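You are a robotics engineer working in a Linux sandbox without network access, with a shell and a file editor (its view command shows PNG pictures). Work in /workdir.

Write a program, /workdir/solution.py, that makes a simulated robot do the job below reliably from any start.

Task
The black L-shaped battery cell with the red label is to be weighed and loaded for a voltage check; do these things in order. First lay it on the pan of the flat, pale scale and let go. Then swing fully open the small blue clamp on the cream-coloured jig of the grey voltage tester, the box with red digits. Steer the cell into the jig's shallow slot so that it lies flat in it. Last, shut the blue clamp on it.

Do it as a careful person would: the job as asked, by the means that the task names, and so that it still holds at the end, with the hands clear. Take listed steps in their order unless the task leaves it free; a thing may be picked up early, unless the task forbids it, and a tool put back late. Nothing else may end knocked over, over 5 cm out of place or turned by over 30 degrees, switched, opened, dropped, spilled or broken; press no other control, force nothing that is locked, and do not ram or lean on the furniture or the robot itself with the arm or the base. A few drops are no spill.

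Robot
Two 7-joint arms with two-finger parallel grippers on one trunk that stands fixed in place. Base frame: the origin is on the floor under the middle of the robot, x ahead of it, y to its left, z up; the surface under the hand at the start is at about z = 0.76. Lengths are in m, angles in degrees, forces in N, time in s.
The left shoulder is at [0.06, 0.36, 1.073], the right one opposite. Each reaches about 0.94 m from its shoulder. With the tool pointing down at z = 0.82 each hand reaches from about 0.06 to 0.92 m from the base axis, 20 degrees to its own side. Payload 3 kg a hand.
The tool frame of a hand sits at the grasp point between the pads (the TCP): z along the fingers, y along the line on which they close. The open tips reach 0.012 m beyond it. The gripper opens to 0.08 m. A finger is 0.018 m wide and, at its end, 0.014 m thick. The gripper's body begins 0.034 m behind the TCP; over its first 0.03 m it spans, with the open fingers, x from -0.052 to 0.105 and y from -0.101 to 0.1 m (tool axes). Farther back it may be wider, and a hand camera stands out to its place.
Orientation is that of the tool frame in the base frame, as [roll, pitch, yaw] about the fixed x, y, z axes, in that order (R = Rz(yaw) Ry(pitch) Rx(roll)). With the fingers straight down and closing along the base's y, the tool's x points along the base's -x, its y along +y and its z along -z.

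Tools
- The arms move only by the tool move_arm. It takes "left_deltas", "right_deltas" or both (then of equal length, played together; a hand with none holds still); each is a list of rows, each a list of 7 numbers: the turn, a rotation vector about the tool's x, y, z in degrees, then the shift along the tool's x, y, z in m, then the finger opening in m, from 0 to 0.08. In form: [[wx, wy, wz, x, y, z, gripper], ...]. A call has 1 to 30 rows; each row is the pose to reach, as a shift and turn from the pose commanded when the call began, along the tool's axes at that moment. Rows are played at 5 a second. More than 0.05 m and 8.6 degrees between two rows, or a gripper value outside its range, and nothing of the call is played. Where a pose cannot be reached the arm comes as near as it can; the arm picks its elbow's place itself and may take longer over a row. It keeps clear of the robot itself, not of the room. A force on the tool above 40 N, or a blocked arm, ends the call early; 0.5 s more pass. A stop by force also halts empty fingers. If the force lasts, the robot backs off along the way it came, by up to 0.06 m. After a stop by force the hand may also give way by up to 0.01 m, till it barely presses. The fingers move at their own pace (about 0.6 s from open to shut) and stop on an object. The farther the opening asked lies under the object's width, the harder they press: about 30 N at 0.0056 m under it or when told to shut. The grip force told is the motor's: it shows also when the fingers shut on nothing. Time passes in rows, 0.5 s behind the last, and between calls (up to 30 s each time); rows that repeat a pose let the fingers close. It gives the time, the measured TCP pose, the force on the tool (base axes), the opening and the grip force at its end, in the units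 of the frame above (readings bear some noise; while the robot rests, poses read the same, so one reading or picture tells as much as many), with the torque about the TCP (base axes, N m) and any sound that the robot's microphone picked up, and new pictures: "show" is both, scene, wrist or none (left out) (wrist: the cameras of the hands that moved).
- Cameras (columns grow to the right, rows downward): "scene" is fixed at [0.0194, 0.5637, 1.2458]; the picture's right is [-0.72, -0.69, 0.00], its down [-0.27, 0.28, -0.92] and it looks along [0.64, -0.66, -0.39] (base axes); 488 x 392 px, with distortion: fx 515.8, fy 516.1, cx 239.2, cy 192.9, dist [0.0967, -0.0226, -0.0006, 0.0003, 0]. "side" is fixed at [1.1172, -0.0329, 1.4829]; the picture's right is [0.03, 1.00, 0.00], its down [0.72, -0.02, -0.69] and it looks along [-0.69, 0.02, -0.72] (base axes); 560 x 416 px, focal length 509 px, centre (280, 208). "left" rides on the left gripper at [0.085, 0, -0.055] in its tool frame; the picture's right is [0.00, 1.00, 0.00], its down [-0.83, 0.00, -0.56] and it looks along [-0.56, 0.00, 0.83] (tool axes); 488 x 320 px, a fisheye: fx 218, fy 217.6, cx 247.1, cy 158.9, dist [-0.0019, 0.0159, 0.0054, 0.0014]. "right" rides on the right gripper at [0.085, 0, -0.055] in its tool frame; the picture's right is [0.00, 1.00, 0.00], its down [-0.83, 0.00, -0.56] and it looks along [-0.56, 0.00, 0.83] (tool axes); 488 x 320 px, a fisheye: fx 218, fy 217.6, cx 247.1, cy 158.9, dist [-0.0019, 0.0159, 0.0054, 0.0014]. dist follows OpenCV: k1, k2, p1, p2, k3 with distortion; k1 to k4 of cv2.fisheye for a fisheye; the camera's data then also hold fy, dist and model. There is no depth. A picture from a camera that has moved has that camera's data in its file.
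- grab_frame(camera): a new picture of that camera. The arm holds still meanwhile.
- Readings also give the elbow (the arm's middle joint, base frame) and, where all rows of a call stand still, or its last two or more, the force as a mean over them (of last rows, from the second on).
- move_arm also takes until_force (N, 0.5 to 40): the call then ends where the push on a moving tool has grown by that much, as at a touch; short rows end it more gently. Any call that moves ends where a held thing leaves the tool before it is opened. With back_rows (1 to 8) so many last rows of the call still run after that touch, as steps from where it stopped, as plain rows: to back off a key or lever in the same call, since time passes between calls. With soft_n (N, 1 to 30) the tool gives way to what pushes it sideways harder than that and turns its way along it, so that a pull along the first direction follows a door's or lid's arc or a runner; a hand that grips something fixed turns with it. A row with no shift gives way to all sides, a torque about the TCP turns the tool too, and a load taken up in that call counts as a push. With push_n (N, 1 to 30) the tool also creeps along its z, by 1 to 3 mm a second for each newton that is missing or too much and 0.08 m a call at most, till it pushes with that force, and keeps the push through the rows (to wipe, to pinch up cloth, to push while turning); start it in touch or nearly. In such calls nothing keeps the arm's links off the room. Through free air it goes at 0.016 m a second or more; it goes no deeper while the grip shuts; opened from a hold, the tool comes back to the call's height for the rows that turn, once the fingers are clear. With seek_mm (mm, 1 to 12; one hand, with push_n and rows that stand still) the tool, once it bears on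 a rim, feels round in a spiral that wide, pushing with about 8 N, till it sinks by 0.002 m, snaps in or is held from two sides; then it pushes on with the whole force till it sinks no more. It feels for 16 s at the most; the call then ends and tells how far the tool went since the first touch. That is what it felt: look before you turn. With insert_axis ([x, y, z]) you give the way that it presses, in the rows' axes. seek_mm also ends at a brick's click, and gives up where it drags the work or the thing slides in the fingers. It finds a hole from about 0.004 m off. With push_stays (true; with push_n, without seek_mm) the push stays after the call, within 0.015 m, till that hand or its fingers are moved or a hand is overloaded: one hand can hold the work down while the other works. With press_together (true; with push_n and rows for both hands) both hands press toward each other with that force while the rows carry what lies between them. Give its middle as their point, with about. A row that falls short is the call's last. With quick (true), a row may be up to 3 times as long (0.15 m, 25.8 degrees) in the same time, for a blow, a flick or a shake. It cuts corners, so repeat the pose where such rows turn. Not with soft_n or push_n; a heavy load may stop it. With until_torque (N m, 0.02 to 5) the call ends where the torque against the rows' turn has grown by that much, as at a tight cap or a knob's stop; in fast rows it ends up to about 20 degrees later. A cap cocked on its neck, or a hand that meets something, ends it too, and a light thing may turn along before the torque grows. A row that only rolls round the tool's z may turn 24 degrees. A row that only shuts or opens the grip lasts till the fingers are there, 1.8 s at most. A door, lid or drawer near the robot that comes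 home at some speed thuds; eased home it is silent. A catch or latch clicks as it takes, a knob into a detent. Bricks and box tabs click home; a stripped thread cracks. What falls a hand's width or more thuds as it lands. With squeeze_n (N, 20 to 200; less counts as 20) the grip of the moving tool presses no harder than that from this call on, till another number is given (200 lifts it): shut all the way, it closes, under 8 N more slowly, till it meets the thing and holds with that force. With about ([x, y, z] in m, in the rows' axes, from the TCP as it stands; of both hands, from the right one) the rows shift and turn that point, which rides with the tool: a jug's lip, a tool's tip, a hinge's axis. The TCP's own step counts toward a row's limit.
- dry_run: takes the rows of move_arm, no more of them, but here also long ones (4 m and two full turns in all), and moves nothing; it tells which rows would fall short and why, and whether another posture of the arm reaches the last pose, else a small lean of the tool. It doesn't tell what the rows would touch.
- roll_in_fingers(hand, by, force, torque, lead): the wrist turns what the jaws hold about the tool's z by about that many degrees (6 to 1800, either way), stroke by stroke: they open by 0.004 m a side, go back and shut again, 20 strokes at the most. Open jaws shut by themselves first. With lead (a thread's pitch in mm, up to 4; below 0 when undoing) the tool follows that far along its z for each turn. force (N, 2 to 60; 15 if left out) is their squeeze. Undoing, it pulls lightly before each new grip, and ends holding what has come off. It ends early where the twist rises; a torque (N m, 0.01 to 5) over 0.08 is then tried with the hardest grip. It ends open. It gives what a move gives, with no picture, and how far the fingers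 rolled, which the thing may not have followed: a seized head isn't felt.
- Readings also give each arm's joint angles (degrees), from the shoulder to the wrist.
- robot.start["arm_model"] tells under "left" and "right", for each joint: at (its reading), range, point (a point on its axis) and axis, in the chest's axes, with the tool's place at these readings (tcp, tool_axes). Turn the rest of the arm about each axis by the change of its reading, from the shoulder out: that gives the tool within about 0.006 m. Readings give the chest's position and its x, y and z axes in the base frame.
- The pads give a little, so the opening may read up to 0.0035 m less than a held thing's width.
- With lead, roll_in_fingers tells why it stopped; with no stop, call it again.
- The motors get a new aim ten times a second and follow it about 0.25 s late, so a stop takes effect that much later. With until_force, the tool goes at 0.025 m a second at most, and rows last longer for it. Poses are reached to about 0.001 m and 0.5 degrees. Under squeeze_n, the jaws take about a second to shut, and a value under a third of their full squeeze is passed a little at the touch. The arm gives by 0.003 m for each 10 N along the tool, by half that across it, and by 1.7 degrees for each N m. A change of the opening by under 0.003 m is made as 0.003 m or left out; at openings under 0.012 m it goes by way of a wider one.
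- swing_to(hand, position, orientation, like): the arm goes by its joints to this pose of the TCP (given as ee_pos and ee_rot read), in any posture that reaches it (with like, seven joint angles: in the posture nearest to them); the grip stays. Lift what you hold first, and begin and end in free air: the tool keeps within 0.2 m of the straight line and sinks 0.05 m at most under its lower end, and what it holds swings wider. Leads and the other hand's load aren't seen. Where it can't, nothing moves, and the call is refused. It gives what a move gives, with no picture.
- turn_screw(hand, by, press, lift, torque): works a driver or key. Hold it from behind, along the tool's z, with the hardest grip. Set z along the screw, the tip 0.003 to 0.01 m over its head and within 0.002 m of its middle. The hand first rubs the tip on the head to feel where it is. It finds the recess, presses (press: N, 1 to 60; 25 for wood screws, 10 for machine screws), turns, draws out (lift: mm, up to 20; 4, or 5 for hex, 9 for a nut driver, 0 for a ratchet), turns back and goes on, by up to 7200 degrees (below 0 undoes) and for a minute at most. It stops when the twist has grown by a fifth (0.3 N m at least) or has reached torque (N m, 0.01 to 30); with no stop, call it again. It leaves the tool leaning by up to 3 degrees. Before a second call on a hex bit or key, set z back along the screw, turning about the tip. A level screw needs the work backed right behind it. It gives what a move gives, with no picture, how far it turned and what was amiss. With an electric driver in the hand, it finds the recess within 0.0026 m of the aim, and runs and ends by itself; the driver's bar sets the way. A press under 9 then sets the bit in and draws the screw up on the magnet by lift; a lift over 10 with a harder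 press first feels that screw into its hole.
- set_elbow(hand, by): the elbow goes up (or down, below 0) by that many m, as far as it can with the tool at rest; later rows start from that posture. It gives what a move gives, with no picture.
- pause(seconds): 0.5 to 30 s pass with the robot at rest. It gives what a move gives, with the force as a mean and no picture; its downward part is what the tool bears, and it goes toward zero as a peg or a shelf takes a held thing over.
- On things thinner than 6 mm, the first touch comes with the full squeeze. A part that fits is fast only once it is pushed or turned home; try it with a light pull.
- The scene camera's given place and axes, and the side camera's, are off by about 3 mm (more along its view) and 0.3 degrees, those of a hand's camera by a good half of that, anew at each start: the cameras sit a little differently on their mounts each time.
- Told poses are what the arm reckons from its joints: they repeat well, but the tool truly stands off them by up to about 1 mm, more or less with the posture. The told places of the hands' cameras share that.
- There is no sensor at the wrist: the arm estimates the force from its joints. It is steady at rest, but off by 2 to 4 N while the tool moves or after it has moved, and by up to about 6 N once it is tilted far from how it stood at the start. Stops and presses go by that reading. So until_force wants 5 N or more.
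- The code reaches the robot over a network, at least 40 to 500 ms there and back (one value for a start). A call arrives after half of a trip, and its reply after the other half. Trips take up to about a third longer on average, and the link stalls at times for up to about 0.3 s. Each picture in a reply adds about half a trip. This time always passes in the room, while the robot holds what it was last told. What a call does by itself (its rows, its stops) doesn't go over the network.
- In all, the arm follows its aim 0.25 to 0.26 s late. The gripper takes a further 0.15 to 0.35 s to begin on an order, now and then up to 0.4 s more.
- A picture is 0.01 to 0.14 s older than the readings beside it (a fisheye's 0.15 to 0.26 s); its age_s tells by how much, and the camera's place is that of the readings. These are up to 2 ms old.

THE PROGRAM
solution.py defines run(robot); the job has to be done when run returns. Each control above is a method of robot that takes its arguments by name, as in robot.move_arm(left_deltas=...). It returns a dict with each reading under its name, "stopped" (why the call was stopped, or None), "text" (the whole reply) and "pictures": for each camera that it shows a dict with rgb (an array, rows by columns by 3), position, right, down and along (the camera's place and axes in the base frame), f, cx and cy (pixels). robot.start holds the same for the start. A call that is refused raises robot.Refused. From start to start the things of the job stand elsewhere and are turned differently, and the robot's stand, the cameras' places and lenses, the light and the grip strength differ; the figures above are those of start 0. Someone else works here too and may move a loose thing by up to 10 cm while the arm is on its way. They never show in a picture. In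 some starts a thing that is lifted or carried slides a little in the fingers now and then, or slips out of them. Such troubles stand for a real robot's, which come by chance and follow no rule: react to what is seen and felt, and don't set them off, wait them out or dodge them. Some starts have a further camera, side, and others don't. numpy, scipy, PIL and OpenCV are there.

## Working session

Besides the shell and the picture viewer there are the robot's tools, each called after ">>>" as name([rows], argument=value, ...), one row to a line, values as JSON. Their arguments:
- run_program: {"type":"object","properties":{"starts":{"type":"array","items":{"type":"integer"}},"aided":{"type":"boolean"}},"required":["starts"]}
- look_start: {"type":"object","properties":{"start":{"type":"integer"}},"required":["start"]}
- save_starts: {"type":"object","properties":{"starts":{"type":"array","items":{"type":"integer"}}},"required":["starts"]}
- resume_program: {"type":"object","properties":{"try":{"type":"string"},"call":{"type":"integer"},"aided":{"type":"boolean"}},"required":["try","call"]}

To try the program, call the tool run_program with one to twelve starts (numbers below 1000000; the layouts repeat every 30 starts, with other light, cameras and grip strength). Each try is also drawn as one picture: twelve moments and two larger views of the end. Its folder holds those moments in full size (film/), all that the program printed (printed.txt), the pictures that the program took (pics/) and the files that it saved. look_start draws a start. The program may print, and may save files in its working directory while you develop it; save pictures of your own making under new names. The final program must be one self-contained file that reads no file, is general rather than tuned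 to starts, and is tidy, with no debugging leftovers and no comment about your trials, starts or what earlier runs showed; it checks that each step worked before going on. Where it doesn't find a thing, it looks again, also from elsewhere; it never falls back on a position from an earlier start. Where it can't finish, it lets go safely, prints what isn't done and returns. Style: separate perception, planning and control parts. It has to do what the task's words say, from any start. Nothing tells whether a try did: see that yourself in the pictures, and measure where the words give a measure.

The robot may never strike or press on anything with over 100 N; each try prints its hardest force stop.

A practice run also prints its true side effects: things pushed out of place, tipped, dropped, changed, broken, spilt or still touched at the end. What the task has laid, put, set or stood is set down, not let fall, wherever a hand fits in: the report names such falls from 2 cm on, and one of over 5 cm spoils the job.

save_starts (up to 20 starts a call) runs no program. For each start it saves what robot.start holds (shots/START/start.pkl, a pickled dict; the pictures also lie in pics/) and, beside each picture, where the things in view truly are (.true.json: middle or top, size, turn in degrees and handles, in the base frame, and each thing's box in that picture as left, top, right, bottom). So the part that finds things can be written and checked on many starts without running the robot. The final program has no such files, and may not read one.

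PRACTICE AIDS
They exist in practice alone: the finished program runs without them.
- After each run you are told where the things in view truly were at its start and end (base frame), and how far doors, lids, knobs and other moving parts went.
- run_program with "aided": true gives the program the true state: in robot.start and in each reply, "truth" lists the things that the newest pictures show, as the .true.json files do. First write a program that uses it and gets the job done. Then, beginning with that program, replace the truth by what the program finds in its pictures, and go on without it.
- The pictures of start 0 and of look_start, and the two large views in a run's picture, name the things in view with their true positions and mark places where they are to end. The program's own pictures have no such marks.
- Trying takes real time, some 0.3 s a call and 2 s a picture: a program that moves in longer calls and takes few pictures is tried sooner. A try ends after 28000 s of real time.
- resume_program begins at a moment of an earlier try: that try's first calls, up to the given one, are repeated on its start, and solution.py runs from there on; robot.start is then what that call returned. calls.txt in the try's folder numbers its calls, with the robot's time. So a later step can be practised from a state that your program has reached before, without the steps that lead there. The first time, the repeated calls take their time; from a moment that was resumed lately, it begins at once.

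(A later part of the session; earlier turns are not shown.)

>>> run_program(starts=[0,1], aided=true)

```text
start 0: the program ran to its end; ended at 598 s after 294 calls; force stops 0; side effects: none; picture: runs/014_start0/film.png
truly, at the start (base frame, m): red-flagged battery cell middle [0.5, -0.006, 0.762], turned -119.0 degrees; small steel-top scale pan top [0.718, 0.225, 0.778], turned -90.0 degrees; blue tester clamp middle [0.698, -0.161, 0.796], turned to -0.0 degrees (shut 0.0, open 62.0); tester jig top [0.65, -0.13, 0.778], turned -90.0 degrees; gauge zero key middle [0.62, 0.05, 0.921], slid to -0.0 (shut 0.0, open 0.002); orange gauge lifter middle [0.638, 0.075, 0.828], slid to -0.0 (shut 0.0, open 0.02); small steel-top scale tare button middle [0.614, 0.17, 0.779], slid to -0.0 (shut 0.0, open 0.002); thickness gauge middle [0.675, 0.05, 0.855], turned -90.0 degrees; battery cell middle [0.524, -0.523, 0.862], turned -89.0 degrees; cell tabs middle [0.562, -0.553, 0.863], turned to 17.4 degrees (shut 0.0, open 20.0); cell tabs middle [0.518, -0.051, 0.762], turned to -0.0 degrees (shut 0.0, open 20.0); small steel-top scale middle [0.7, 0.225, 0.769], turned -90.0 degrees; cell tabs middle [0.463, -0.555, 0.863], turned to 17.4 degrees (shut 0.0, open 20.0); battery cell middle [0.425, -0.525, 0.862], turned -88.0 degrees; battery cell middle [0.666, -0.515, 0.767], turned -88.0 degrees; tester power switch middle [0.737, -0.078, 0.801], turned to 22.0 degrees (shut -22.0, open 22.0)
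truly, at the end (base frame, m): red-flagged battery cell middle [0.651, -0.13, 0.78], turned -90.0 degrees; small steel-top scale pan top [0.718, 0.225, 0.778], turned -90.0 degrees; blue tester clamp middle [0.698, -0.161, 0.796], turned to 0.8 degrees (shut 0.0, open 62.0); tester jig top [0.65, -0.13, 0.778], turned -90.0 degrees; battery cell middle [0.425, -0.525, 0.862], turned -88.0 degrees; battery cell middle [0.326, -0.528, 0.862], turned -89.0 degrees; cell tabs middle [0.364, -0.557, 0.863], turned to 17.4 degrees (shut 0.0, open 20.0); cell tabs middle [0.463, -0.555, 0.863], turned to 17.4 degrees (shut 0.0, open 20.0); cell tray middle [0.426, -0.587, 0.861], turned -89.0 degrees; cell tray middle [0.426, -0.587, 0.852], turned -89.0 degrees; battery cell middle [0.524, -0.523, 0.862], turned -89.0 degrees; cell tray middle [0.426, -0.587, 0.842], turned -89.0 degrees; cell tray middle [0.426, -0.587, 0.833], turned -89.0 degrees; cell tray middle [0.426, -0.587, 0.823], turned -89.0 degrees; cell tabs middle [0.562, -0.553, 0.863], turned to 17.4 degrees (shut 0.0, open 20.0); cell tray middle [0.426, -0.587, 0.814], turned -89.0 degrees
truly, parts that move: blue tester clamp turns from 0 (shut) to 62 (open) degrees: -0 at the start, -0 to 62 on the way, 0.8 at the end; gauge zero key slides from 0 (shut) to 2 (open) mm: -0 at the start, -0 to -0 on the way, -0 at the end; orange gauge lifter slides from 0 (shut) to 20 (open) mm: -0 at the start, -0 to -0 on the way, -0 at the end; small steel-top scale tare button slides from 0 (shut) to 2 (open) mm: -0 at the start, -0 to -0 on the way, -0 at the end; cell tabs turns from 0 (shut) to 20 (open) degrees: 17.4 at the start, 17.4 to 17.4 on the way, 17.4 at the end; cell tabs turns from 0 (shut) to 20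 (open) degrees: -0 at the start, -0 to -0 on the way, -0 at the end; cell tabs turns from 0 (shut) to 20 (open) degrees: 17.4 at the start, 17.4 to 17.4 on the way, 17.4 at the end; tester power switch turns from -22 (shut) to 22 (open) degrees: 22 at the start, 22 to 22 on the way, 22 at the end

start 1: the program ran to its end; ended at 739 s after 325 calls; force stops 0; side effects: none; picture: runs/014_start1/film.png
truly, at the start (base frame, m): red-flagged battery cell middle [0.415, 0.045, 0.762], turned -76.0 degrees; small steel-top scale pan top [0.718, 0.275, 0.778], turned -90.0 degrees; blue tester clamp middle [0.698, -0.111, 0.796], turned to -0.0 degrees (shut 0.0, open 62.0); tester jig top [0.65, -0.08, 0.778], turned -90.0 degrees; gauge zero key middle [0.62, 0.1, 0.921], slid to -0.0 (shut 0.0, open 0.002); small steel-top scale tare button middle [0.614, 0.22, 0.779], slid to -0.0 (shut 0.0, open 0.002); small steel-top scale middle [0.7, 0.275, 0.769], turned -90.0 degrees; orange gauge lifter middle [0.638, 0.125, 0.828], slid to -0.0 (shut 0.0, open 0.02); thickness gauge middle [0.675, 0.1, 0.855], turned -90.0 degrees; battery cell middle [0.524, -0.473, 0.862], turned -89.0 degrees; cell tabs middle [0.562, -0.503, 0.863], turned to 17.4 degrees (shut 0.0, open 20.0); cell tabs middle [0.463, -0.505, 0.863], turned to 17.4 degrees (shut 0.0, open 20.0); cell tray middle [0.755, 0.525, 0.766], turned -90.0 degrees; battery cell middle [0.425, -0.475, 0.862], turned -88.0 degrees; battery cell middle [0.666, -0.465, 0.767], turned -88.0 degrees; cell tray middle [0.426, -0.537, 0.861], turned -89.0 degrees
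truly, at the end (base frame, m): red-flagged battery cell middle [0.406, -0.266, 0.762], turned -151.0 degrees; small steel-top scale pan top [0.718, 0.275, 0.778], turned -90.0 degrees; blue tester clamp middle [0.714, -0.111, 0.816], turned to 61.7 degrees (shut 0.0, open 62.0); tester jig top [0.65, -0.08, 0.778], turned -90.0 degrees; cell tabs middle [0.398, -0.314, 0.762], turned to -0.3 degrees (shut 0.0, open 20.0); battery cell middle [0.425, -0.475, 0.862], turned -88.0 degrees; battery cell middle [0.326, -0.478, 0.862], turned -89.0 degrees; cell tabs middle [0.364, -0.507, 0.863], turned to 17.4 degrees (shut 0.0, open 20.0); cell tabs middle [0.463, -0.505, 0.863], turned to 17.4 degrees (shut 0.0, open 20.0); battery cell middle [0.524, -0.473, 0.862], turned -89.0 degrees; cell tray middle [0.426, -0.537, 0.861], turned -89.0 degrees; cell tray middle [0.426, -0.537, 0.842], turned -89.0 degrees; cell tray middle [0.426, -0.537, 0.852], turned -89.0 degrees; cell tray middle [0.426, -0.537, 0.833], turned -89.0 degrees; cell tray middle [0.426, -0.537, 0.823], turned -89.0 degrees; cell tray middle [0.426, -0.537, 0.814], turned -89.0 degrees
truly, parts that move: blue tester clamp turns from 0 (shut) to 62 (open) degrees: -0 at the start, -0 to 62 on the way, 61.7 at the end; gauge zero key slides from 0 (shut) to 2 (open) mm: -0 at the start, -0 to -0 on the way, -0 at the end; small steel-top scale tare button slides from 0 (shut) to 2 (open) mm: -0 at the start, -0 to -0 on the way, -0 at the end; orange gauge lifter slides from 0 (shut) to 20 (open) mm: -0 at the start, -0 to -0 on the way, -0 at the end; cell tabs turns from 0 (shut) to 20 (open) degrees: 17.4 at the start, 17.4 to 17.4 on the way, 17.4 at the end; cell tabs turns from 0 (shut)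 to 20 (open) degrees: 17.4 at the start, 17.4 to 17.4 on the way, 17.4 at the end; cell tabs turns from 0 (shut) to 20 (open) degrees: 17.4 at the start, 17.4 to 17.4 on the way, 17.4 at the end; cell tabs turns from 0 (shut) to 20 (open) degrees: -0 at the start, -0 to -0 on the way, -0 at the end
failed could not get hold of the cell
```

```bash
cd /workdir; python3 dev/summ.py runs/014_* | cut -c1-420
```

```text
014_start0 SURVEY cl1.0 cl62.0 g0 pick+ line3 low4.42 slot- 
  == OFF 0 1.8 0 height 4.43 truth [0. 2. 4.] -90.0 2 [0.778, 0.786] seen [0.6 1.7 4. ] False  g0 pick+ aside low0.38 g0 pick+ line5 low2.81 slot- 
  == OFF 0 -1.8 0 height 2.82 truth [ 0. -2.  4.] -90.0 2 [0.778, 0.786] seen [1.  0.7 5.4] False  g0 pick+ line2 low4.46 slot- 
  == OFF -1.8 0 0 height 4.47 truth [-2.  0.  4.] -90.0 4 [0.778, 0.786] seen [2.2 3.3 5.1] False  g0 pick+ aside low2.76 g0 pick+ line2 low2.96 slot- 
  == OFF 0 2.6 0 height 2.96 truth [0. 3. 4.] -89.0 2 [0.778, 0.786] seen [0.7 3.2 4.4] False  g0 pick+ aside low0.31 g0 pick+ line2 low3.67 slot+ 
  == OFF 0 0 2.2 height 3.67 truth [1. 0. 2.] -88.0 0 [0.778, 0.782] seen [2.2 1.  1.1] True  g0 pick+ aside low0.44 
  == SHUT cl62.0 NO:track seated SURVEY cl61.0 cl62.0 g0 swing pick+ line2 low0.16 slot+ cl62.0 <['heard: click']> cl0.0 
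  == SURVEY SURVEY
014_start1 SURVEY cl2.0 cl62.0 g0 pick+ line2 low3.88 slot+ 
  == OFF 0 -2.6 0 height 3.88 truth [ 0. -1.  2.] -90.0 0 [0.778, 0.782] seen [0.6 1.9 1.8] True  g0 pick+ line2 low4.71 slot- 
  == OFF -2.6 0 0 height 4.71 truth [-3.  0.  4.] -90.0 4 [0.778, 0.786] seen [3.3 0.3 4.4] False  g0 pick+ aside low3.02 g0 pick+ line2 low1.29 slot- 
  == OFF 3 0 0 height 1.29 truth [4. 0. 3.] -90.0 1 [0.778, 0.783] seen [4.  0.3 1.4] False  g0 pick+ line2 low0.96 slot+ 
  == OFF 0 1.5 0 height 0.96 truth [0. 1. 2.] -90.0 0 [0.778, 0.782] seen [0.5 1.2 0.6] True  g0 pick+ line2 low6.63 slot- 
  == OFF 0 -5 0 height 6.64 truth [-1. -6.  4.] -90.0 2 [0.778, 0.786] seen [0.7 5.8 3.4] False  g0 giveback pick- refind g0 giveback pick- refind g2 pick+ aside low-2.4 g2 pick+ aside low0.06 g2 pick+ aside low-0.1 g2 pick+ aside low-0.2 g2 pick+ aside low-0.3 g2 pick+ aside low0.03 g2 pick+ aside low0.42 g2 pick+ aside low0.03 g2 pick+ aside low-0.0 g2 pick+ aside low-0.4
```

```bash
cd /workdir; sed -n '/== OFF 0 -5/,$p' runs/014_start1/log.txt | head -64 | cut -c1-210; grep -B14 "== OFF 0 -5" runs/014_start1/log.txt | cut -c1-210
```

```text
== OFF 0 -5 0 height 6.64 truth [-1. -6.  4.] -90.0 2 [0.778, 0.786] seen [0.7 5.8 3.4] False 

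> pick
< choose_grip [648.6 -85.1 780.7 y-90.2 t0.9] [696.4 273.8 778.9 y-0.2 t0.0] [649.3 -79.7 777.8 y0.1 t0.0] -> 0 (0.0s)
   #151 t333.5 l n2 g0.046  [637.3 -77.6 872.3] [-180.    -0.3   89.6] F [0.8 0.  1.1] op 0.0459 0.0 q [ 25  45  16  82 -14  54 -46]  
   #152 look left v45 [637.3 -77.7 872.4 y-90.4 t0.2] TRUE [0.649, -0.086, 0.782] y-90.0 t2
< track_lying_cell [648.6 -85.1 780.7 y-90.2 t0.9] -> [648.6 -85.4 780.1 y-90.5 t0.0] (1.0s)
   #153 t337.3 l n3 g0.046  [635.1 -77.9 818.1] [-180.    -0.3   89.6] F [-0.9 -0.1  1.3] op 0.0459 0.0 q [ 26  50  15  82 -15  50 -45]  
   #154 look left v46 [635.3 -77.9 818.5 y-90.4 t0.2] TRUE [0.649, -0.086, 0.782] y-90.0 t2
< track_lying_cell [648.6 -85.4 780.1 y-90.5 t0.0] -> [649.0 -84.9 780.9 y-90.0 t0.0] (1.0s)
   #155 t340.9 l n2 g0.046  [636.8 -77.  816.8] [-179.9    0.2   90. ] F [-0.3  0.5  1.1] op 0.0459 0.0 q [ 25  50  15  82 -15  50 -45]  
   #156 t344.5 l n18 g0.046 {'until_force': 6} [636.7 -78.2 796.6] [179.9   0.3  90.1] F [-0.6 -0.6  1.9] op 0.0459 0.0 q [ 26  53  14  81 -15  48 -45] row 13 (left hand): F changed by as much as  
   #157 t345.8 l n2 g0.046  [636.4 -77.5 796.5] [179.9   0.3  90.2] F [-0.3  0.2  1.3] op 0.0459 0.0 q [ 26  53  15  82 -15  48 -45]  
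   #158 t349.1 l n5 g0.0 {'squeeze_n': 25} [636.4 -78.  796.7] [-180.    -0.1   90.2] F [ 0.2 -0.4  0.8] op 0.0 6.6 q [ 26  53  14  81 -16  48 -44]  
> give_back
   #159 t351.0 l n5 g0.0  [636.2 -78.  796.8] [-180.    -0.1   90.2] F [ 0.2 -0.4  0.7] op 0.0 6.6 q [ 26  53  14  81 -16  48 -44]  
   #160 t353.5 l n5 g0.046  [636.2 -78.  796.8] [-180.    -0.1   90.2] F [ 0.2 -0.4  0.8] op 0.0462 0.0 q [ 26  53  14  81 -16  48 -44]  
   #161 t355.3 l n4 g0.046  [636.7 -77.8 866.7] [-180.    -0.1   90.2] F [0.5 0.5 0.4] op 0.0462 0.0 q [ 25  46  16  82 -14  54 -45]  
< give_back -> False (0.0s)
< pick -> False (2.0s)
> pick
> find_cell_again
   #162 t357.2 l n5 g0.08  [ 636.1  -77.6 1000.4] [-180.    -0.1   90.2] F [0.3 0.3 0.3] op 0.0799 0.0 q [ 24  37  18  78 -12  68 -47]  
   #163 look left v47 [636.1 -77.6 1000.5 y-89.8 t0.1] TRUE [0.649, -0.086, 0.782] y-90.0 t2
< find cell 0.25 -> [648.2 -85.8 778.4 y-90.8 t0.0] (1.0s)
< find_cell_again -> None (1.0s)
< choose_grip [648.2 -85.8 778.4 y-90.8 t0.0] [696.4 273.8 778.9 y-0.2 t0.0] [649.3 -79.7 777.8 y0.1 t0.0] -> 0 (0.0s)
   #164 t362.1 l n5 g0.046  [635.9 -78.3 869.7] [179.8   0.1  89.2] F [ 0.1 -0.4  0.6] op 0.0451 0.1 q [ 25  45  16  83 -14  54 -46]  
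   #165 look left v48 [635.9 -78.4 869.7 y-90.8 t0.2] TRUE [0.649, -0.086, 0.782] y-90.0 t2
< track_lying_cell [648.2 -85.8 778.4 y-90.8 t0.0] -> [648.6 -85.4 780.4 y-90.4 t0.0] (1.1s)
   #166 t366.1 l n3 g0.046  [636.1 -77.4 818.8] [-180.    -0.1   89.2] F [0.3 0.9 1.7] op 0.0451 0.0 q [ 25  50  15  82 -15  50 -46]  
   #167 look left v49 [636.1 -77.4 819.0 y-90.8 t0.0] TRUE [0.649, -0.086, 0.782] y-90.0 t2
< track_lying_cell [648.6 -85.4 780.4 y-90.4 t0.0] -> [649.1 -84.9 780.9 y-90.0 t0.0] (1.0s)
   #168 t369.8 l n2 g0.046  [636.5 -77.7 816.4] [-180.     0.    90.2] F [0.2 0.6 0.9] op 0.0451 0.0 q [ 26  51  15  82 -15  50 -45]  
   #169 t373.5 l n19 g0.046 {'until_force': 6} [637.3 -78.3 796.5] [179.8   0.1  90.3] F [-1.5  0.8  2.2] op 0.0451 0.0 q [ 26  53  15  81 -16  48 -44] row 14 (left hand): F changed by as much as  
   #170 t374.9 l n2 g0.046  [636.8 -77.8 796.7] [-179.8    0.3   89.8] F [-0.7  0.8  1.6] op 0.0451 0.0 q [ 26  53  15  81 -16  48 -45]  
   #171 t378.2 l n5 g0.0 {'squeeze_n': 25} [636.8 -78.2 796.7] [-179.9    0.1   89.8] F [-0.4  0.6  0.5] op 0.0 0.0 q [ 26  53  15  81 -16  48 -45]  
> give_back
   #172 t380.1 l n5 g0.0  [636.8 -78.2 796.7] [-180.     0.1   89.8] F [-0.4  0.6  0.6] op 0.0 0.0 q [ 26  53  15  81 -16  48 -45]  
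   #173 t382.4 l n5 g0.046  [636.8 -78.2 796.7] [-180.     0.1   89.8] F [-0.3  0.5  0.6] op 0.0459 0.1 q [ 26  53  15  81 -16  48 -45]  
   #174 t384.2 l n4 g0.046  [636.7 -78.  866.8] [-180.     0.1   89.8] F [ 1.  -0.5  0.8] op 0.0459 0.0 q [ 25  46  16  82 -14  54 -46]  
< give_back -> False (0.0s)
< pick -> False (3.2s)
> pick
> find_cell_again
   #175 t386.1 l n5 g0.08  [636.8 -77.9 999.8] [-180.     0.1   89.8] F [0.2 0.3 0. ] op 0.0799 0.1 q [ 24  37  18  78 -12  68 -47]  
   #176 look left v50 [636.9 -77.9 999.4 y-90.2 t0.1] TRUE [0.649, -0.086, 0.782] y-90.0 t2
< find cell 0.25 -> [648.1 -85.9 778.5 y-90.7 t0.0] (1.0s)
< find_cell_again -> None (1.0s)
< choose_grip [648.1 -85.9 778.5 y-90.7 t0.0] [696.4 273.8 778.9 y-0.2 t0.0] [649.3 -79.7 777.8 y0.1 t0.0] -> 2 (0.0s)
   #177 t392.0 l n14 g0.046  [ 666.  -115.7 1000.5] [180.   -0.1 179.5] F [ 0.2 -0.1  0.6] op 0.0454 0.1 q [36 48  4 56 -3 76 39]  
   #178 t393.9 l n5 g0.046  [ 665.9 -115.6  869.6] [180.   -0.1 179.4] F [-0.5  0.5  1.1] op 0.0454 0.1 q [36 55  3 64 -3 62 39]  
   #179 look left v51 [666.0 -115.6 870.0 y-0.6 t0.1] TRUE [0.649, -0.086, 0.782] y-90.0 t2
< track_lying_cell [648.1 -85.9 778.5 y-90.7 t0.0] -> [649.1 -85.9 779.1 y-89.9 t0.0] (0.6s)
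   #180 t397.4 l n3 g0.046  [ 667.1 -115.3  817.3] [-179.9    0.   179.9] F [ 0.4 -0.4  1.6] op 0.0454 0.2 q [36 60  3 63 -3 58 39]  
   #181 look left v52 [667.1 -115.4 817.5 y-0.1 t0.1] TRUE [0.649, -0.086, 0.782] y-90.0 t2
< track_lying_cell [649.1 -85.9 779.1 y-89.9 t0.0] -> [649.5 -86.0 779.3 y-89.6 t0.0] (1.5s)
   #182 t401.5 l n2 g0.046  [ 667.8 -115.9  815.2] [-179.9    0.  -179.6] F [ 0.5 -0.3  2.1] op 0.0454 0.0 q [36 60  3 62 -3 58 40]  
   #183 t405.7 l n19 g0.046 {'until_force': 6} [ 667.9 -116.   795.1] [ 179.7    0.6 -179.5] F [0.  0.8 1.8] op 0.0454 0.1 q [37 62  3 61 -4 56 40] row 17 (left hand): F changed by as much as  
   #184 t407.1 l n2 g0.046  [ 667.6 -115.7  795.2] [ 179.4    0.2 -179.5] F [-0.2  0.3  3.9] op 0.0454 0.1 q [37 63  3 61 -4 57 40]  
   #185 t409.5 l n5 g0.0 {'squeeze_n': 25} [ 667.5 -115.9  795.4] [ 179.6    0.2 -179.5] F [0.2 0.3 3.7] op 0.037 23.1 q [36 63  3 61 -3 57 40]  
   #186 t410.8 l n2 g0.0  [ 667.1 -115.7  806.4] [ 179.8   -0.2 -179.5] F [ 0.3  0.1 -0.4] op 0.037 22.8 q [36 61  3 62 -3 58 40]  
   #187 t412.1 l n2 g0.0  [ 668.1 -115.2  808.6] [-179.7    0.  -179.5] F [ 0.   0.  -0.9] op 0.037 23.2 q [36 61  3 62 -3 57 40]  
   #188 look left v53 [668.1 -115.2 808.5 y0.5 t0.3] TRUE [0.65, -0.086, 0.795] y-90.0 t3
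< track Thing(pattern=<<run_path>.Pattern object at 0x7f5a56fbd010>, edges=<<run_path>.Edges object at 0x7f5a575cb610>, slack=(6, 6, 2, np.float64(0.10710292695628773), np.float64(4.099993620725849), 5), reach=
< track_held_cell [5.7 11.9 -11.6 y0.1 t0.5] -> [649.4 -79.5 784.9 y-90.1 t0.2] (0.9s)
< track jig [649.4 -79.6 778.1 y0.1 t0.0] -> [649.3 -79.7 777.8 y0.1 t0.4] (0.3s)
< line_up -> True (2.3s)
   #145 t323.0 l n2 g0.0  [637.4 -78.5 796.2] [179.8   0.5  90.5] F [-1.5  0.5  0.8] op 0.0351 25.1 q [ 26  53  14  81 -15  47 -44]  
   #146 t324.3 l n2 g0.0  [636.6 -79.2 797.4] [-179.6    0.3   89.9] F [-1.1  0.3  0.9] op 0.0351 24.9 q [ 26  53  15  81 -15  48 -45]  
   #147 t326.0 l n12 g0.0 {'until_force': 6} [637.5 -80.2 796.4] [179.5   0.6  90.1] F [-1.5  1.7  1.9] op 0.0351 25.0 q [ 26  53  14  81 -15  47 -45] row 4 (left hand): F changed by as much as w 
< lower [649.3 -84.7 777.8 y-89.9 t0.0] -> 6.637731675729119 (0.0s)
   #148 t328.4 l n5 g0.046  [636.9 -79.2 796.4] [179.8   0.9  90.1] F [-1.2  0.9  1.4] op 0.0459 0.1 q [ 26  53  15  81 -15  47 -45]  
   #149 t330.1 l n4 g0.046  [636.7 -79.4 866.5] [179.9   0.9  90.2] F [1.1 0.1 1.3] op 0.0459 0.0 q [ 25  46  16  83 -14  53 -46]  
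   #150 look left v44 [636.7 -79.4 866.2 y-89.9 t0.9] TRUE [0.649, -0.086, 0.782] y-90.0 t2
< track seated [649.3 -84.7 777.8 y-89.9 t0.0] -> [648.6 -85.1 780.7 y-90.2 t0.9] (0.1s)
< track jig [649.3 -79.7 777.8 y0.1 t0.0] -> [649.2 -79.3 778.5 y-0.1 t0.2] (0.8s)
< lies_in_slot [648.6 -85.1 780.7 y-90.2 t0.9] [649.2 -79.3 778.5 y-0.1 t0.2] -> False (0.0s)
== OFF 0 -5 0 height 6.64 truth [-1. -6.  4.] -90.0 2 [0.778, 0.786] seen [0.7 5.8 3.4] False 
```

```bash
cd /workdir; wc -l dev/p*.py; cat dev/build.sh; cat dev/p1.py
```

```text
  506 dev/p1.py
  460 dev/p1_old.py
  181 dev/p2.py
  415 dev/p3.py
 1562 total
#!/bin/bash
# usage: build.sh [extra files...]
cd /workdir; cat dev/p1.py dev/p2.py dev/p3.py > dev/sol.py; cat dev/sol.py "$@" > solution.py; python3 -c "import ast;ast.parse(open('solution.py').read())"; wc -l dev/sol.py
"""Weigh the red-labelled battery cell, then clamp it in the voltage tester's jig.

The left hand moves the cell and the right hand works the clamp. Everything is found with
the two hand cameras. Poses are in metres and degrees; the models of the things and the
tolerances are written in millimetres.
"""
import contextlib
import math
from collections import namedtuple

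import cv2
import numpy as np
from scipy.spatial.transform import Rotation

MM = 0.001
UP = np.array([0.0, 0.0, 1.0])


# ========================================================================================
# Geometry and models
# ========================================================================================

def turn(axes, angles):
    return Rotation.from_euler(axes, angles, degrees=True).as_matrix()


def wrap(angle):
    return (angle + 180.0) % 360.0 - 180.0


class Frame:
    """A rigid pose. Calling it maps points from its own axes into its parent's."""

    def __init__(self, p=(0, 0, 0), R=np.eye(3)):
        self.p, self.R = np.array(p, float), np.array(R, float)

    @staticmethod
    def level(p, yaw=0.0):
        return Frame(p, turn("z", yaw))

    @staticmethod
    def mm(x, y, z, yaw=0.0):
        return Frame.level(np.array([x, y, z]) * MM, yaw)

    def __call__(self, points):
        return np.asarray(points, float) @ self.R.T + self.p

    def __matmul__(self, other):
        return Frame(self(other.p), self.R @ other.R)

    def inv(self):
        return Frame(-self.R.T @ self.p, self.R.T)

    def raised(self, height):
        return Frame(self.p + UP * height, self.R)

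    def at_z(self, z):
        return self.raised(z - self.p[2])

    def levelled(self):
        return Frame.level(self.p, self.yaw)

    def nudged(self, step):
        """Shifted by step[:3] and turned by step[3:], in its own axes."""
        return self @ Frame(step[:3], Rotation.from_rotvec(step[3:], degrees=True).as_matrix())

    @property
    def yaw(self):
        return math.degrees(math.atan2(self.R[1, 0] - self.R[0, 1], self.R[0, 0] + self.R[1, 1]))

    @property
    def tilt(self):
        return math.degrees(math.acos(np.clip(self.R[2, 2], -1, 1)))

    def near(self, other, mm, degrees):
        angle = math.degrees(Rotation.from_matrix(self.R.T @ other.R).magnitude())
        return np.linalg.norm(other.p - self.p) <= mm * MM and angle <= degrees


def rectangle(x0, x1, y0, y1):
    return np.array([(x0, y0), (x1, y0), (x1, y1), (x0, y1)], float)


def at_height(xy, z):
    xy = np.asarray(xy, float)
    return np.concatenate([xy, np.full(xy.shape[:-1] + (1,), z)], -1)


def box_corners(x0, x1, y0, y1, z0, z1):
    return np.vstack([at_height(rectangle(x0, x1, y0, y1), z) for z in (z0, z1)])


def distance_outside(outline, points):
    """Signed distance of points (..., 2) from an outline: negative inside it."""
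    contour = np.asarray(outline, np.float32)
    flat = np.asarray(points, float).reshape(-1, 2)
    distances = [-cv2.pointPolygonTest(contour, tuple(point), True) for point in flat]
    return np.reshape(distances, np.shape(points)[:-1])


BENCH_Z = 0.76
WORK_AREA = np.array([0.55, 0.05])

# Cell axes: origin under the middle of its bounding box, x along the long leg, y to the tabs.
CELL_OUTLINE = np.array([(49, 28), (10.6, 28), (10.6, 5.3), (-49, 5.3), (-49, -30.3),
                         (49, -30.3)])
CELL_LABEL = rectangle(-29.7, 0.2, -21.0, -5.1)
CELL_BOXES = [(-49, 49, -30.3, 5.3, 0, 4), (10.6, 49, 5.3, 42, 0, 4)]

# Scale axes: origin in the middle of its top, x away from its display.
SCALE_OUTLINE = rectangle(-110, 110, -85, 85)
PAN_OUTLINE = rectangle(-52, 88, -73, 73)
TARE_BUTTON = rectangle(-95, -77, -64, -46)
SCALE_HEIGHT = 18

# Jig axes: origin in the middle of the slot's floor, x toward the tester box.
JIG_OUTLINE = rectangle(-51.4, 98.2, -70.7, 71.3)
JIG_HEIGHT = 17.6
SLOT_PLAY = 1.5
FENCE_HEIGHT = 4

# Clamp axes: origin on the hinge, turning about y; those of the jig when it is shut.
CLAMP_HINGE = Frame.mm(73, -31, 14)
CLAMP_PLATE = (-42, 5, -19, 19, -2, 3)
CLAMP_PAD = (-40, -23, -19, 19, -14, -4)
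CLAMP_KNOB = (-44, -28, -8, 8, 15, 30)
CLAMP_OPEN = 62

# Hand axes: the tool's, turned over so that a hand that points down has z up.
TOOL_TO_HAND = np.diag([-1.0, 1.0, -1.0])
FINGERTIP = 12
HAND_FOOTPRINT = [rectangle(-20, 20, -102, 102), rectangle(-105, 55, -25, 25),
                  rectangle(-45, 45, -45, 45)]


def lowest_corner(cell):
    return cell(at_height(CELL_OUTLINE, 0) * MM)[:, 2].min()


def clamp_frame(jig, angle):
    return jig @ CLAMP_HINGE @ Frame(R=turn("y", angle))


def hand_boxes(opening):
    """What the hand's camera sees of the hand, as boxes (x0, x1, y0, y1, z0, z1)."""
    half = opening / MM / 2
    boxes = [(-19, 60, -105, 105, 33, 50)]
    for inner, outer, low, high in ((0, 14, -FINGERTIP, 4), (9, 22, 2, 12), (16, 29, 10, 34)):
        boxes += [(-9, 9, half + inner, half + outer, low, high),
                  (-9, 9, -half - outer, -half - inner, low, high)]
    return boxes


# ========================================================================================
# Perception
# ========================================================================================

class View:
    """A picture of a hand's fisheye camera, with the pose of that hand."""

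    FIELD = math.radians(60)

    def __init__(self, picture, hand, opening, mount_error=(0, 0, 0)):
        self.rgb = picture["rgb"].astype(np.float32)
        self.hand, self.opening = hand, opening
        self.blinds = [(hand, hand_boxes(opening))]
        u, _, vt = np.linalg.svd(np.array([picture[k] for k in ("right", "down", "along")]))
        self.axes = u @ vt
        self.eye = np.array(picture["position"]) + hand.R @ np.asarray(mount_error, float)
        self.focal = np.array([picture["f"], picture.get("fy", picture["f"])])
        self.centre = np.array([picture["cx"], picture["cy"]])
        self.lens = np.r_[np.array(picture["dist"], float)[3::-1], 1.0]

    def project(self, points):
        q = (points - self.eye) @ self.axes.T
        radius = np.hypot(q[..., 0], q[..., 1]) + 1e-12
        angle = np.arctan2(radius, q[..., 2])
        stretch = angle * np.polyval(self.lens, angle ** 2) / radius
        return q[..., :2] * stretch[..., None] * self.focal + self.centre

    def colours(self, pixels):
        pixels = pixels.astype(np.float32)
        return cv2.remap(self.rgb, pixels[..., 0], pixels[..., 1], cv2.INTER_CUBIC,
                         borderMode=cv2.BORDER_REPLICATE).clip(0, 255)

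    def sees(self, points, margin=1.5):
        """Which points lie in the picture and not behind the hand or what it holds."""
        pixels = self.project(points)
        seen = ((pixels > 3) & (pixels < np.array(self.rgb.shape[1::-1]) - 4)).all(-1)
        seen &= np.linalg.norm((pixels - self.centre) / self.focal, axis=-1) < self.FIELD
        for frame, boxes in self.blinds:
            eye = frame.inv()(self.eye) / MM
            rays = frame.inv()(points) / MM - eye + 1e-9
            for box in boxes:
                a = (np.array(box[0::2]) - margin - eye) / rays
                b = (np.array(box[1::2]) + margin - eye) / rays
                seen &= np.minimum(a, b).max(-1) > np.maximum(a, b).min(-1).clip(None, 1)
        return seen


def ramp(value, zero, one):
    return np.clip((value - zero) / (one - zero), 0, 1)


def colour_classes(rgb):
    """How well each pixel agrees with each colour word, from 0 to 1."""
    r, g, b = np.moveaxis(rgb, -1, 0)
    total, brightness = r + g + b + 30, rgb.mean(-1)
    mat = ramp((np.minimum(g - r, g - b)) / total, 0.015, 0.05)
    red = ramp((r - g) / total, 0.05, 0.12) * ramp((g - b) / total, 0.10, 0.06)
    grey = (1 - mat) * ramp((rgb.max(-1) - rgb.min(-1)) / total, 0.17, 0.11)
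    dark, pale = grey * ramp(brightness, 140, 105), grey * ramp(brightness, 95, 140)
    return {"mat": mat, "red": red, "dark": dark, "pale": pale, "grey": grey,
            "blue": ramp((b - r) / total, 0.14, 0.22), "not dark": 1 - dark, "not pale": 1 - pale}


class TopView:
    """A view laid out on a level grid: rows run along the base's x, columns along its y."""

    def __init__(self, view, centre, half_size, pitch):
        steps = np.arange(-half_size, half_size, pitch)
        self.points = at_height(np.stack(np.meshgrid(steps, steps, indexing="ij"), -1), 0) + centre
        self.seen = view.sees(self.points).astype(np.float32)
        self.classes = colour_classes(view.colours(view.project(self.points)))


class Pattern:
    """A thing's colours from above, for finding it roughly at any place and turn.

    A zone is (colour, outline, inner, outer, full): the band between two distances from the
    outline, and the share of it in that colour that earns the full score.
    """

    def __init__(self, zones, pitch, yaws):
        self.pitch, self.yaws = pitch * MM, yaws
        size = math.ceil(max(np.hypot(*z[1].T).max() + max(z[3], 0) for z in zones) / pitch)
        steps = np.arange(-size, size + 1) * pitch
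        grid = np.stack(np.meshgrid(steps, steps, indexing="ij"), -1)
        self.size, self.zones = size, []
        for colour, outline, inner, outer, full in zones:
            distance = distance_outside(outline, grid)
            band = ((distance > inner) & (distance < outer)).astype(np.float32)
            self.zones.append((colour, band / band.sum(), full))

    def best_match(self, view, centre, radius, in_sight):
        """The best score (0 to 1) and level pose within a square round `centre`.

        A zone loses score when less than the share `in_sight` of it can be seen.
        """
        top = TopView(view, centre, radius + self.size * self.pitch, self.pitch)
        layers = [np.dstack([top.classes[colour] * top.seen, top.seen]).astype(np.float32)
                  for colour, _, _ in self.zones]
        best = (0.0, None)
        for yaw in self.yaws:
            spin = cv2.getRotationMatrix2D((self.size, self.size), float(yaw), 1)
            score = np.ones(top.seen.shape, np.float32)
            for layer, (_, band, full) in zip(layers, self.zones):
                sums = cv2.filter2D(layer, -1, cv2.warpAffine(band, spin, band.shape),
                                    borderType=cv2.BORDER_CONSTANT)
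                score *= np.clip(sums[..., 0] / np.maximum(sums[..., 1], in_sight) / full, 0, 1)
            peak = np.unravel_index(score.argmax(), score.shape)
            if score[peak] > best[0]:
                best = (float(score[peak]), Frame.level(top.points[peak], yaw))
        return best


class Edges:
    """Points along a thing's straight edges, for fitting its exact pose.

    A segment is (start, end, out, wall, tint). The colour mix `tint` falls across the edge in
    the direction `out`. Where the wall under an edge faces the camera, its foot is what shows;
    where it doesn't, the rim may also show as a fall in blue.
    """

    def __init__(self, segments, spacing, inset):
        rows = []
        for start, end, out, wall, tint in segments:
            length = np.linalg.norm(end - start)
            along = (end - start) / length
            for s in np.linspace(inset, length - inset, max(2, round(length / spacing))):
                rows.append(((start + along * s) * MM, along, out, wall * MM, tint))
        self.points, self.along, self.out, self.wall, self.tint = map(np.array, zip(*rows))

    @staticmethod
    def of_outline(corners, z, wall, tint, closed=True):
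        """The segments of a level outline whose corners run anticlockwise."""
        corners = at_height(corners, z)
        pairs = list(zip(corners, np.roll(corners, -1, 0)))[:None if closed else -1]
        return [(a, b, np.cross(b - a, UP) / np.linalg.norm(b - a), wall, tint) for a, b in pairs]

    def search(self, view, pose, reach, gamma):
        """Each point with its normal in the picture, the edge's offset on it and its contrast."""
        facing = ((pose.inv()(view.eye) - self.points) * self.out).sum(1) > 0
        points = self.points - np.outer(self.wall * facing, UP)
        pixels = view.project(pose(points))
        along = view.project(pose(points + self.along * MM)) - pixels
        out = view.project(pose(points + self.out * MM)) - pixels
        span = float(np.clip(reach * np.median(np.linalg.norm(along, axis=1)), 2.0, 25.0))
        along /= np.linalg.norm(along, axis=1, keepdims=True)
        normal = along[:, ::-1] * (1, -1)
        normal *= np.sign((normal * out).sum(1))[:, None]

        steps = np.arange(-math.ceil(span) - 3, math.ceil(span) + 3.1, 0.5)
        line = pixels[:, None] + normal[:, None] * steps[:, None]
        levels = np.mean([view.colours(line + along[:, None] * side) for side in (-1.2, 0, 1.2)], 0)
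        rim = (self.wall > 0) & ~facing
        mean = levels.mean((1, 2), keepdims=True) + 10
        levels = mean / gamma * (levels / mean) ** gamma
        profiles = ((levels * self.tint[:, None]).sum(-1), levels[..., 2] * rim[:, None])
        fall = np.max([-np.gradient(cv2.GaussianBlur(profile, (9, 1), 1.4), 0.5, axis=1)
                       for profile in profiles], 0)
        peaks = (fall >= np.roll(fall, 1, 1)) & (fall >= np.roll(fall, -1, 1)) & (abs(steps) <= span)
        merit = peaks * np.sqrt(fall.clip(0)) * np.exp(-0.5 * (steps / span) ** 2)
        rows, best = np.arange(len(points)), merit.argmax(1).clip(1, len(steps) - 2)
        before, peak, after = (fall[rows, best + k] for k in (-1, 0, 1))
        shift = (after - before) / np.maximum(2 * peak - before - after, 1e-6)
        return points, normal, steps[best] + 0.25 * shift.clip(-1, 1), peak * (merit.max(1) > 0)

    def fit(self, view, guess, slack, reach, sees=None):
        """The support (share of visible points that lie on an edge) and the fitted pose.

        `slack` tells how far the guess may be off (3 x mm, 3 x degrees, in its own axes), and
        `reach` how far from it the edges are first sought.
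        """
        scale = np.array(slack, float) * (MM, MM, MM, 1, 1, 1)
        state, support = np.zeros(6), 0.0
        for width, gamma in [(reach * k, 0.6) for k in (1, 1, 0.6, 0.3)] + [(0.8, 2.2)] * 2:
            pose = guess.nudged(state * scale)
            points, normal, offset, contrast = self.search(view, pose, width, gamma)
            visible = (sees or view.sees)(pose(points))
            if visible.mean() < 0.25:
                return 0.0, guess
            pixels = view.project(pose(points))
            slopes = np.stack([((view.project(guess.nudged((state + d) * scale)(points)) - pixels)
                                * normal).sum(1) for d in np.eye(6) * 0.01], 1) / 0.01
            trust, change = visible * ramp(contrast, 0, 3), np.zeros(6)
            for tolerance in np.geomspace(max(1.0, 2 * np.median(abs(offset[visible]))), 0.6, 6):
                weight = trust / (1 + ((offset - slopes @ change) / tolerance) ** 2)
                change = np.linalg.solve(slopes.T @ (slopes * weight[:, None]) + np.eye(6),
                                         slopes.T @ (weight * offset) - state)
            state += change
            support = np.mean(((abs(offset - slopes @ change) < 1.2) & (contrast > 1.2))[visible])
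        return float(support), guess.nudged(state * scale)


WHITE, RED = (0.33, 0.33, 0.33), (1.0, 0.0, 0.0)
DEEP_RED, NOT_GREEN = (1.0, -0.2, -0.2), (0.5, -1.6, 0.65)
INSIDE = -math.inf

# `slack` and `reach` are those of Edges.fit; `heights` are where over the bench it may be.
Thing = namedtuple("Thing", "pattern edges slack reach heights")


def cell_edges(runs, label_weight=1):
    """The edges of the label and of these runs of the cell's outline."""
    rims = [Edges.of_outline(run, 2.9, 2.9, NOT_GREEN, closed=False) for run in runs]
    label = Edges.of_outline(CELL_LABEL, 3.6, 0, DEEP_RED)
    return Edges(sum(rims, label * label_weight), 2.5, 2.5)


CELL = Thing(
    Pattern([("red", CELL_LABEL, INSIDE, 0, 0.8),
             ("dark", CELL_OUTLINE, INSIDE, -2, 0.85),
             ("not dark", CELL_OUTLINE, 2.5, 10, 1)], 3.5, range(0, 360, 8)),
    cell_edges([np.roll(CELL_OUTLINE, -1, 0)]),
    slack=(6, 6, 0.5, 0.3, 0.3, 5), reach=5, heights=(0, SCALE_HEIGHT))
LOOSE_CELL = CELL._replace(slack=(6, 6, 8, 5, 5, 5))

# In the fingers the cell's outline is partly lost in its shadow, in the slot along the fences.
HELD_CELL = CELL._replace(edges=cell_edges([np.roll(CELL_OUTLINE, -1, 0)], 3))
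SEATED_CELL = CELL._replace(edges=cell_edges([CELL_OUTLINE[1:4], [(-25, -30.3), (25, -30.3)]]),
                            slack=(6, 6, 2, 2, 2, 5))

SCALE = Thing(
    Pattern([("pale", SCALE_OUTLINE, INSIDE, -4, 0.7),
             ("grey", SCALE_OUTLINE, INSIDE, -3, 1),
             ("mat", SCALE_OUTLINE, 3, 14, 0.9)], 5, range(-90, 90, 5)),
    Edges(Edges.of_outline(rectangle(-108.5, 108.5, -83.5, 83.5), 0, 0, RED), 6, 22),
    slack=(10, 10, 1, 0.3, 0.3, 5), reach=10, heights=(SCALE_HEIGHT,))

JIG = Thing(
    Pattern([("pale", JIG_OUTLINE, INSIDE, -3, 0.9),
             ("not pale", JIG_OUTLINE, 4, 18, 1),
             ("blue", rectangle(30, 105, -60, -4), INSIDE, 0, 0.08)], 5, range(0, 360, 6)),
    Edges(Edges.of_outline(np.roll(JIG_OUTLINE, 2, 0), 0, JIG_HEIGHT, RED, closed=False)
          + Edges.of_outline([(JIG_OUTLINE[2, 0], 0), *np.roll(JIG_OUTLINE, 2, 0)], 0, 0, RED,
                             closed=False), 4, 3),
    slack=(10, 10, 4, 0.5, 0.5, 5), reach=10, heights=(JIG_HEIGHT,))

MIN_SUPPORT, GOOD_SUPPORT = 0.65, 0.9


def strongest(fits):
    return max(fits, key=lambda fit: fit[0], default=(0.0, None))


def find(thing, views, centre=WORK_AREA, radius=0.45):
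    """The thing's level pose from the view that shows it best, or None."""
    fits = []
    for view in views:
        for height in thing.heights:
            middle = at_height(centre[:2], BENCH_Z + height * MM)
            score, rough = thing.pattern.best_match(view, middle, radius, 0.85)
            if score > 0.5:
                support, pose = thing.edges.fit(view, rough, thing.slack, thing.reach)
                fits.append((score * support, pose))
    merit, pose = strongest(fits)
    return pose.levelled() if merit > 0.35 else None


def fit_round(thing, view, guess):
    """The support and pose of the best of the fits begun at a guess and close round it."""
    steps = np.diag([3 * MM, 3 * MM, 0, 0, 0, 4])[[0, 1, 5]]
    return strongest(thing.edges.fit(view, guess.nudged(step), thing.slack, thing.reach)
                     for step in [np.zeros(6), *steps, *-steps])


def fit_near(thing, view, guess):
    """The support and pose of the best fit within a hand's width of a guess."""
    best = fit_round(thing, view, guess)
    if best[0] < GOOD_SUPPORT:
        score, rough = thing.pattern.best_match(view, guess.p, 0.12, 0.45)
        if score > 0.2:
            best = strongest([best, fit_round(thing, view, rough)])
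    return strongest([best, fit_round(thing, view, best[1])])


def track(thing, view, guess):
    """The exact pose of a thing that is expected at `guess` or near it, or None."""
    support, pose = fit_near(thing, view, guess)
    return pose if support > MIN_SUPPORT else None


def fit_leaning_cell(view, guess, flat):
    """The support and pose of a cell that has its lowest corner on the bench."""
    between = flat.at_z(BENCH_Z + np.mean(CELL.heights) * MM)
    leans = [between.nudged([0, 0, 0, x, y, 0]) for x, y in ((16, 0), (-16, 0), (0, 12), (0, -12))]
    support, pose = strongest([fit_near(LOOSE_CELL, view, start) for start in (guess, between)]
                              + [fit_round(LOOSE_CELL, view, start) for start in leans])
    sight = pose.p - view.eye
    return support, Frame(pose.p + sight * (BENCH_Z - lowest_corner(pose)) / sight[2], pose.R)


def track_lying_cell(view, guess):
    """As `track`, for a cell that lies flat on the bench or a station, unless it clearly leans."""
    levels = [guess.levelled().at_z(BENCH_Z + height * MM) for height in CELL.heights]
    support, flat = strongest(fit_near(CELL, view, level) for level in levels)
    if support < GOOD_SUPPORT:
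        better, leaning = fit_leaning_cell(view, guess, flat)
        if better > max(support, MIN_SUPPORT) + 0.07 and leaning.tilt > 9:
            return leaning
    return flat.levelled() if support > MIN_SUPPORT else None


def track_held_cell(view, held):
    """As `track`, for a cell in the fingers, where it can shift and pivot between the pads."""
    thing = HELD_CELL._replace(slack=(6, 6, 2, *(0.1 + 4 * abs(held.R[1, :2])), 5))
    pivots = [Frame(-UP * FINGERTIP * MM, turn("y", pitch)) for pitch in (-8, -4, 0, 4, 8)]
    guesses = [held] + [pivot @ held.levelled().at_z(0) for pivot in pivots]
    _, best = strongest(fit_round(thing, view, view.hand @ guess) for guess in guesses)
    pose = track(thing, view, best)
    return pose if pose and np.linalg.norm(pose.p - view.hand.p) < 0.07 else None


def measure_clamp(view, jig):
    """The clamp's angle: the one at which its drawn blue plate best covers the blue seen."""
    def paint(canvas, angle, box, value):
        pixels = view.project(clamp_frame(jig, angle)(box_corners(*box) * MM))
        hull = cv2.convexHull(np.round(pixels * 16).astype(np.int32))
        cv2.fillConvexPoly(canvas, hull, value, cv2.LINE_AA, 4)

    angles = np.arange(-4, CLAMP_OPEN + 8)
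    sweep = np.zeros(view.rgb.shape[:2], np.uint8)
    for angle in angles:
        paint(sweep, angle, CLAMP_PLATE, 255)
    region = cv2.dilate(sweep, np.ones((7, 7), np.uint8)) > 0
    blue = colour_classes(view.rgb[region])["blue"]
    scores = []
    for angle in angles:
        canvas = np.zeros_like(sweep)
        above = clamp_frame(jig, angle).inv()(view.eye)[2] > 0
        paint(canvas, angle, CLAMP_PLATE, 255)
        paint(canvas, angle, CLAMP_KNOB if above else CLAMP_PAD, 0)
        drawn = canvas[region] / 255
        scores.append(drawn @ blue / math.sqrt((drawn @ drawn) * (blue @ blue) + 1e-9))
    return float(angles[np.argmax(scores)]) if max(scores) > 0.5 else None


def measure_mount(view):
    """How far the camera sits off its told place, from the seams between pads and fingers."""
    segments = []
    for side in (-1, 1):
        apex = np.array([-9, side * (view.opening / MM / 2 + 9.4), 4.3])
        segments += [(apex, apex + way, (0, -side, 0), 0, WHITE) for way in ((0, 0, -14), (17, 0, 0))]
    support, seen = Edges(segments, 1.2, 2).fit(view, view.hand, (5, 5, 5, 0.01, 0.01, 0.01), 5,
                                                sees=lambda points: np.ones(len(points), bool))
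    return -(view.hand.inv() @ seen).p if support > 0.8 else None


def measure_mat(views, pitch):
    """A grid of points on the bench, and which of them some view shows as bare mat."""
    tops = [TopView(view, at_height(WORK_AREA, BENCH_Z), 0.6, pitch) for view in views]
    mat = np.any([top.classes["mat"] * top.seen > 0.5 for top in tops], 0).astype(np.uint8)
    for cleaning in (cv2.MORPH_CLOSE, cv2.MORPH_OPEN):
        mat = cv2.morphologyEx(mat, cleaning, np.ones((3, 3), np.uint8))
    return tops[0].points, mat > 0
```

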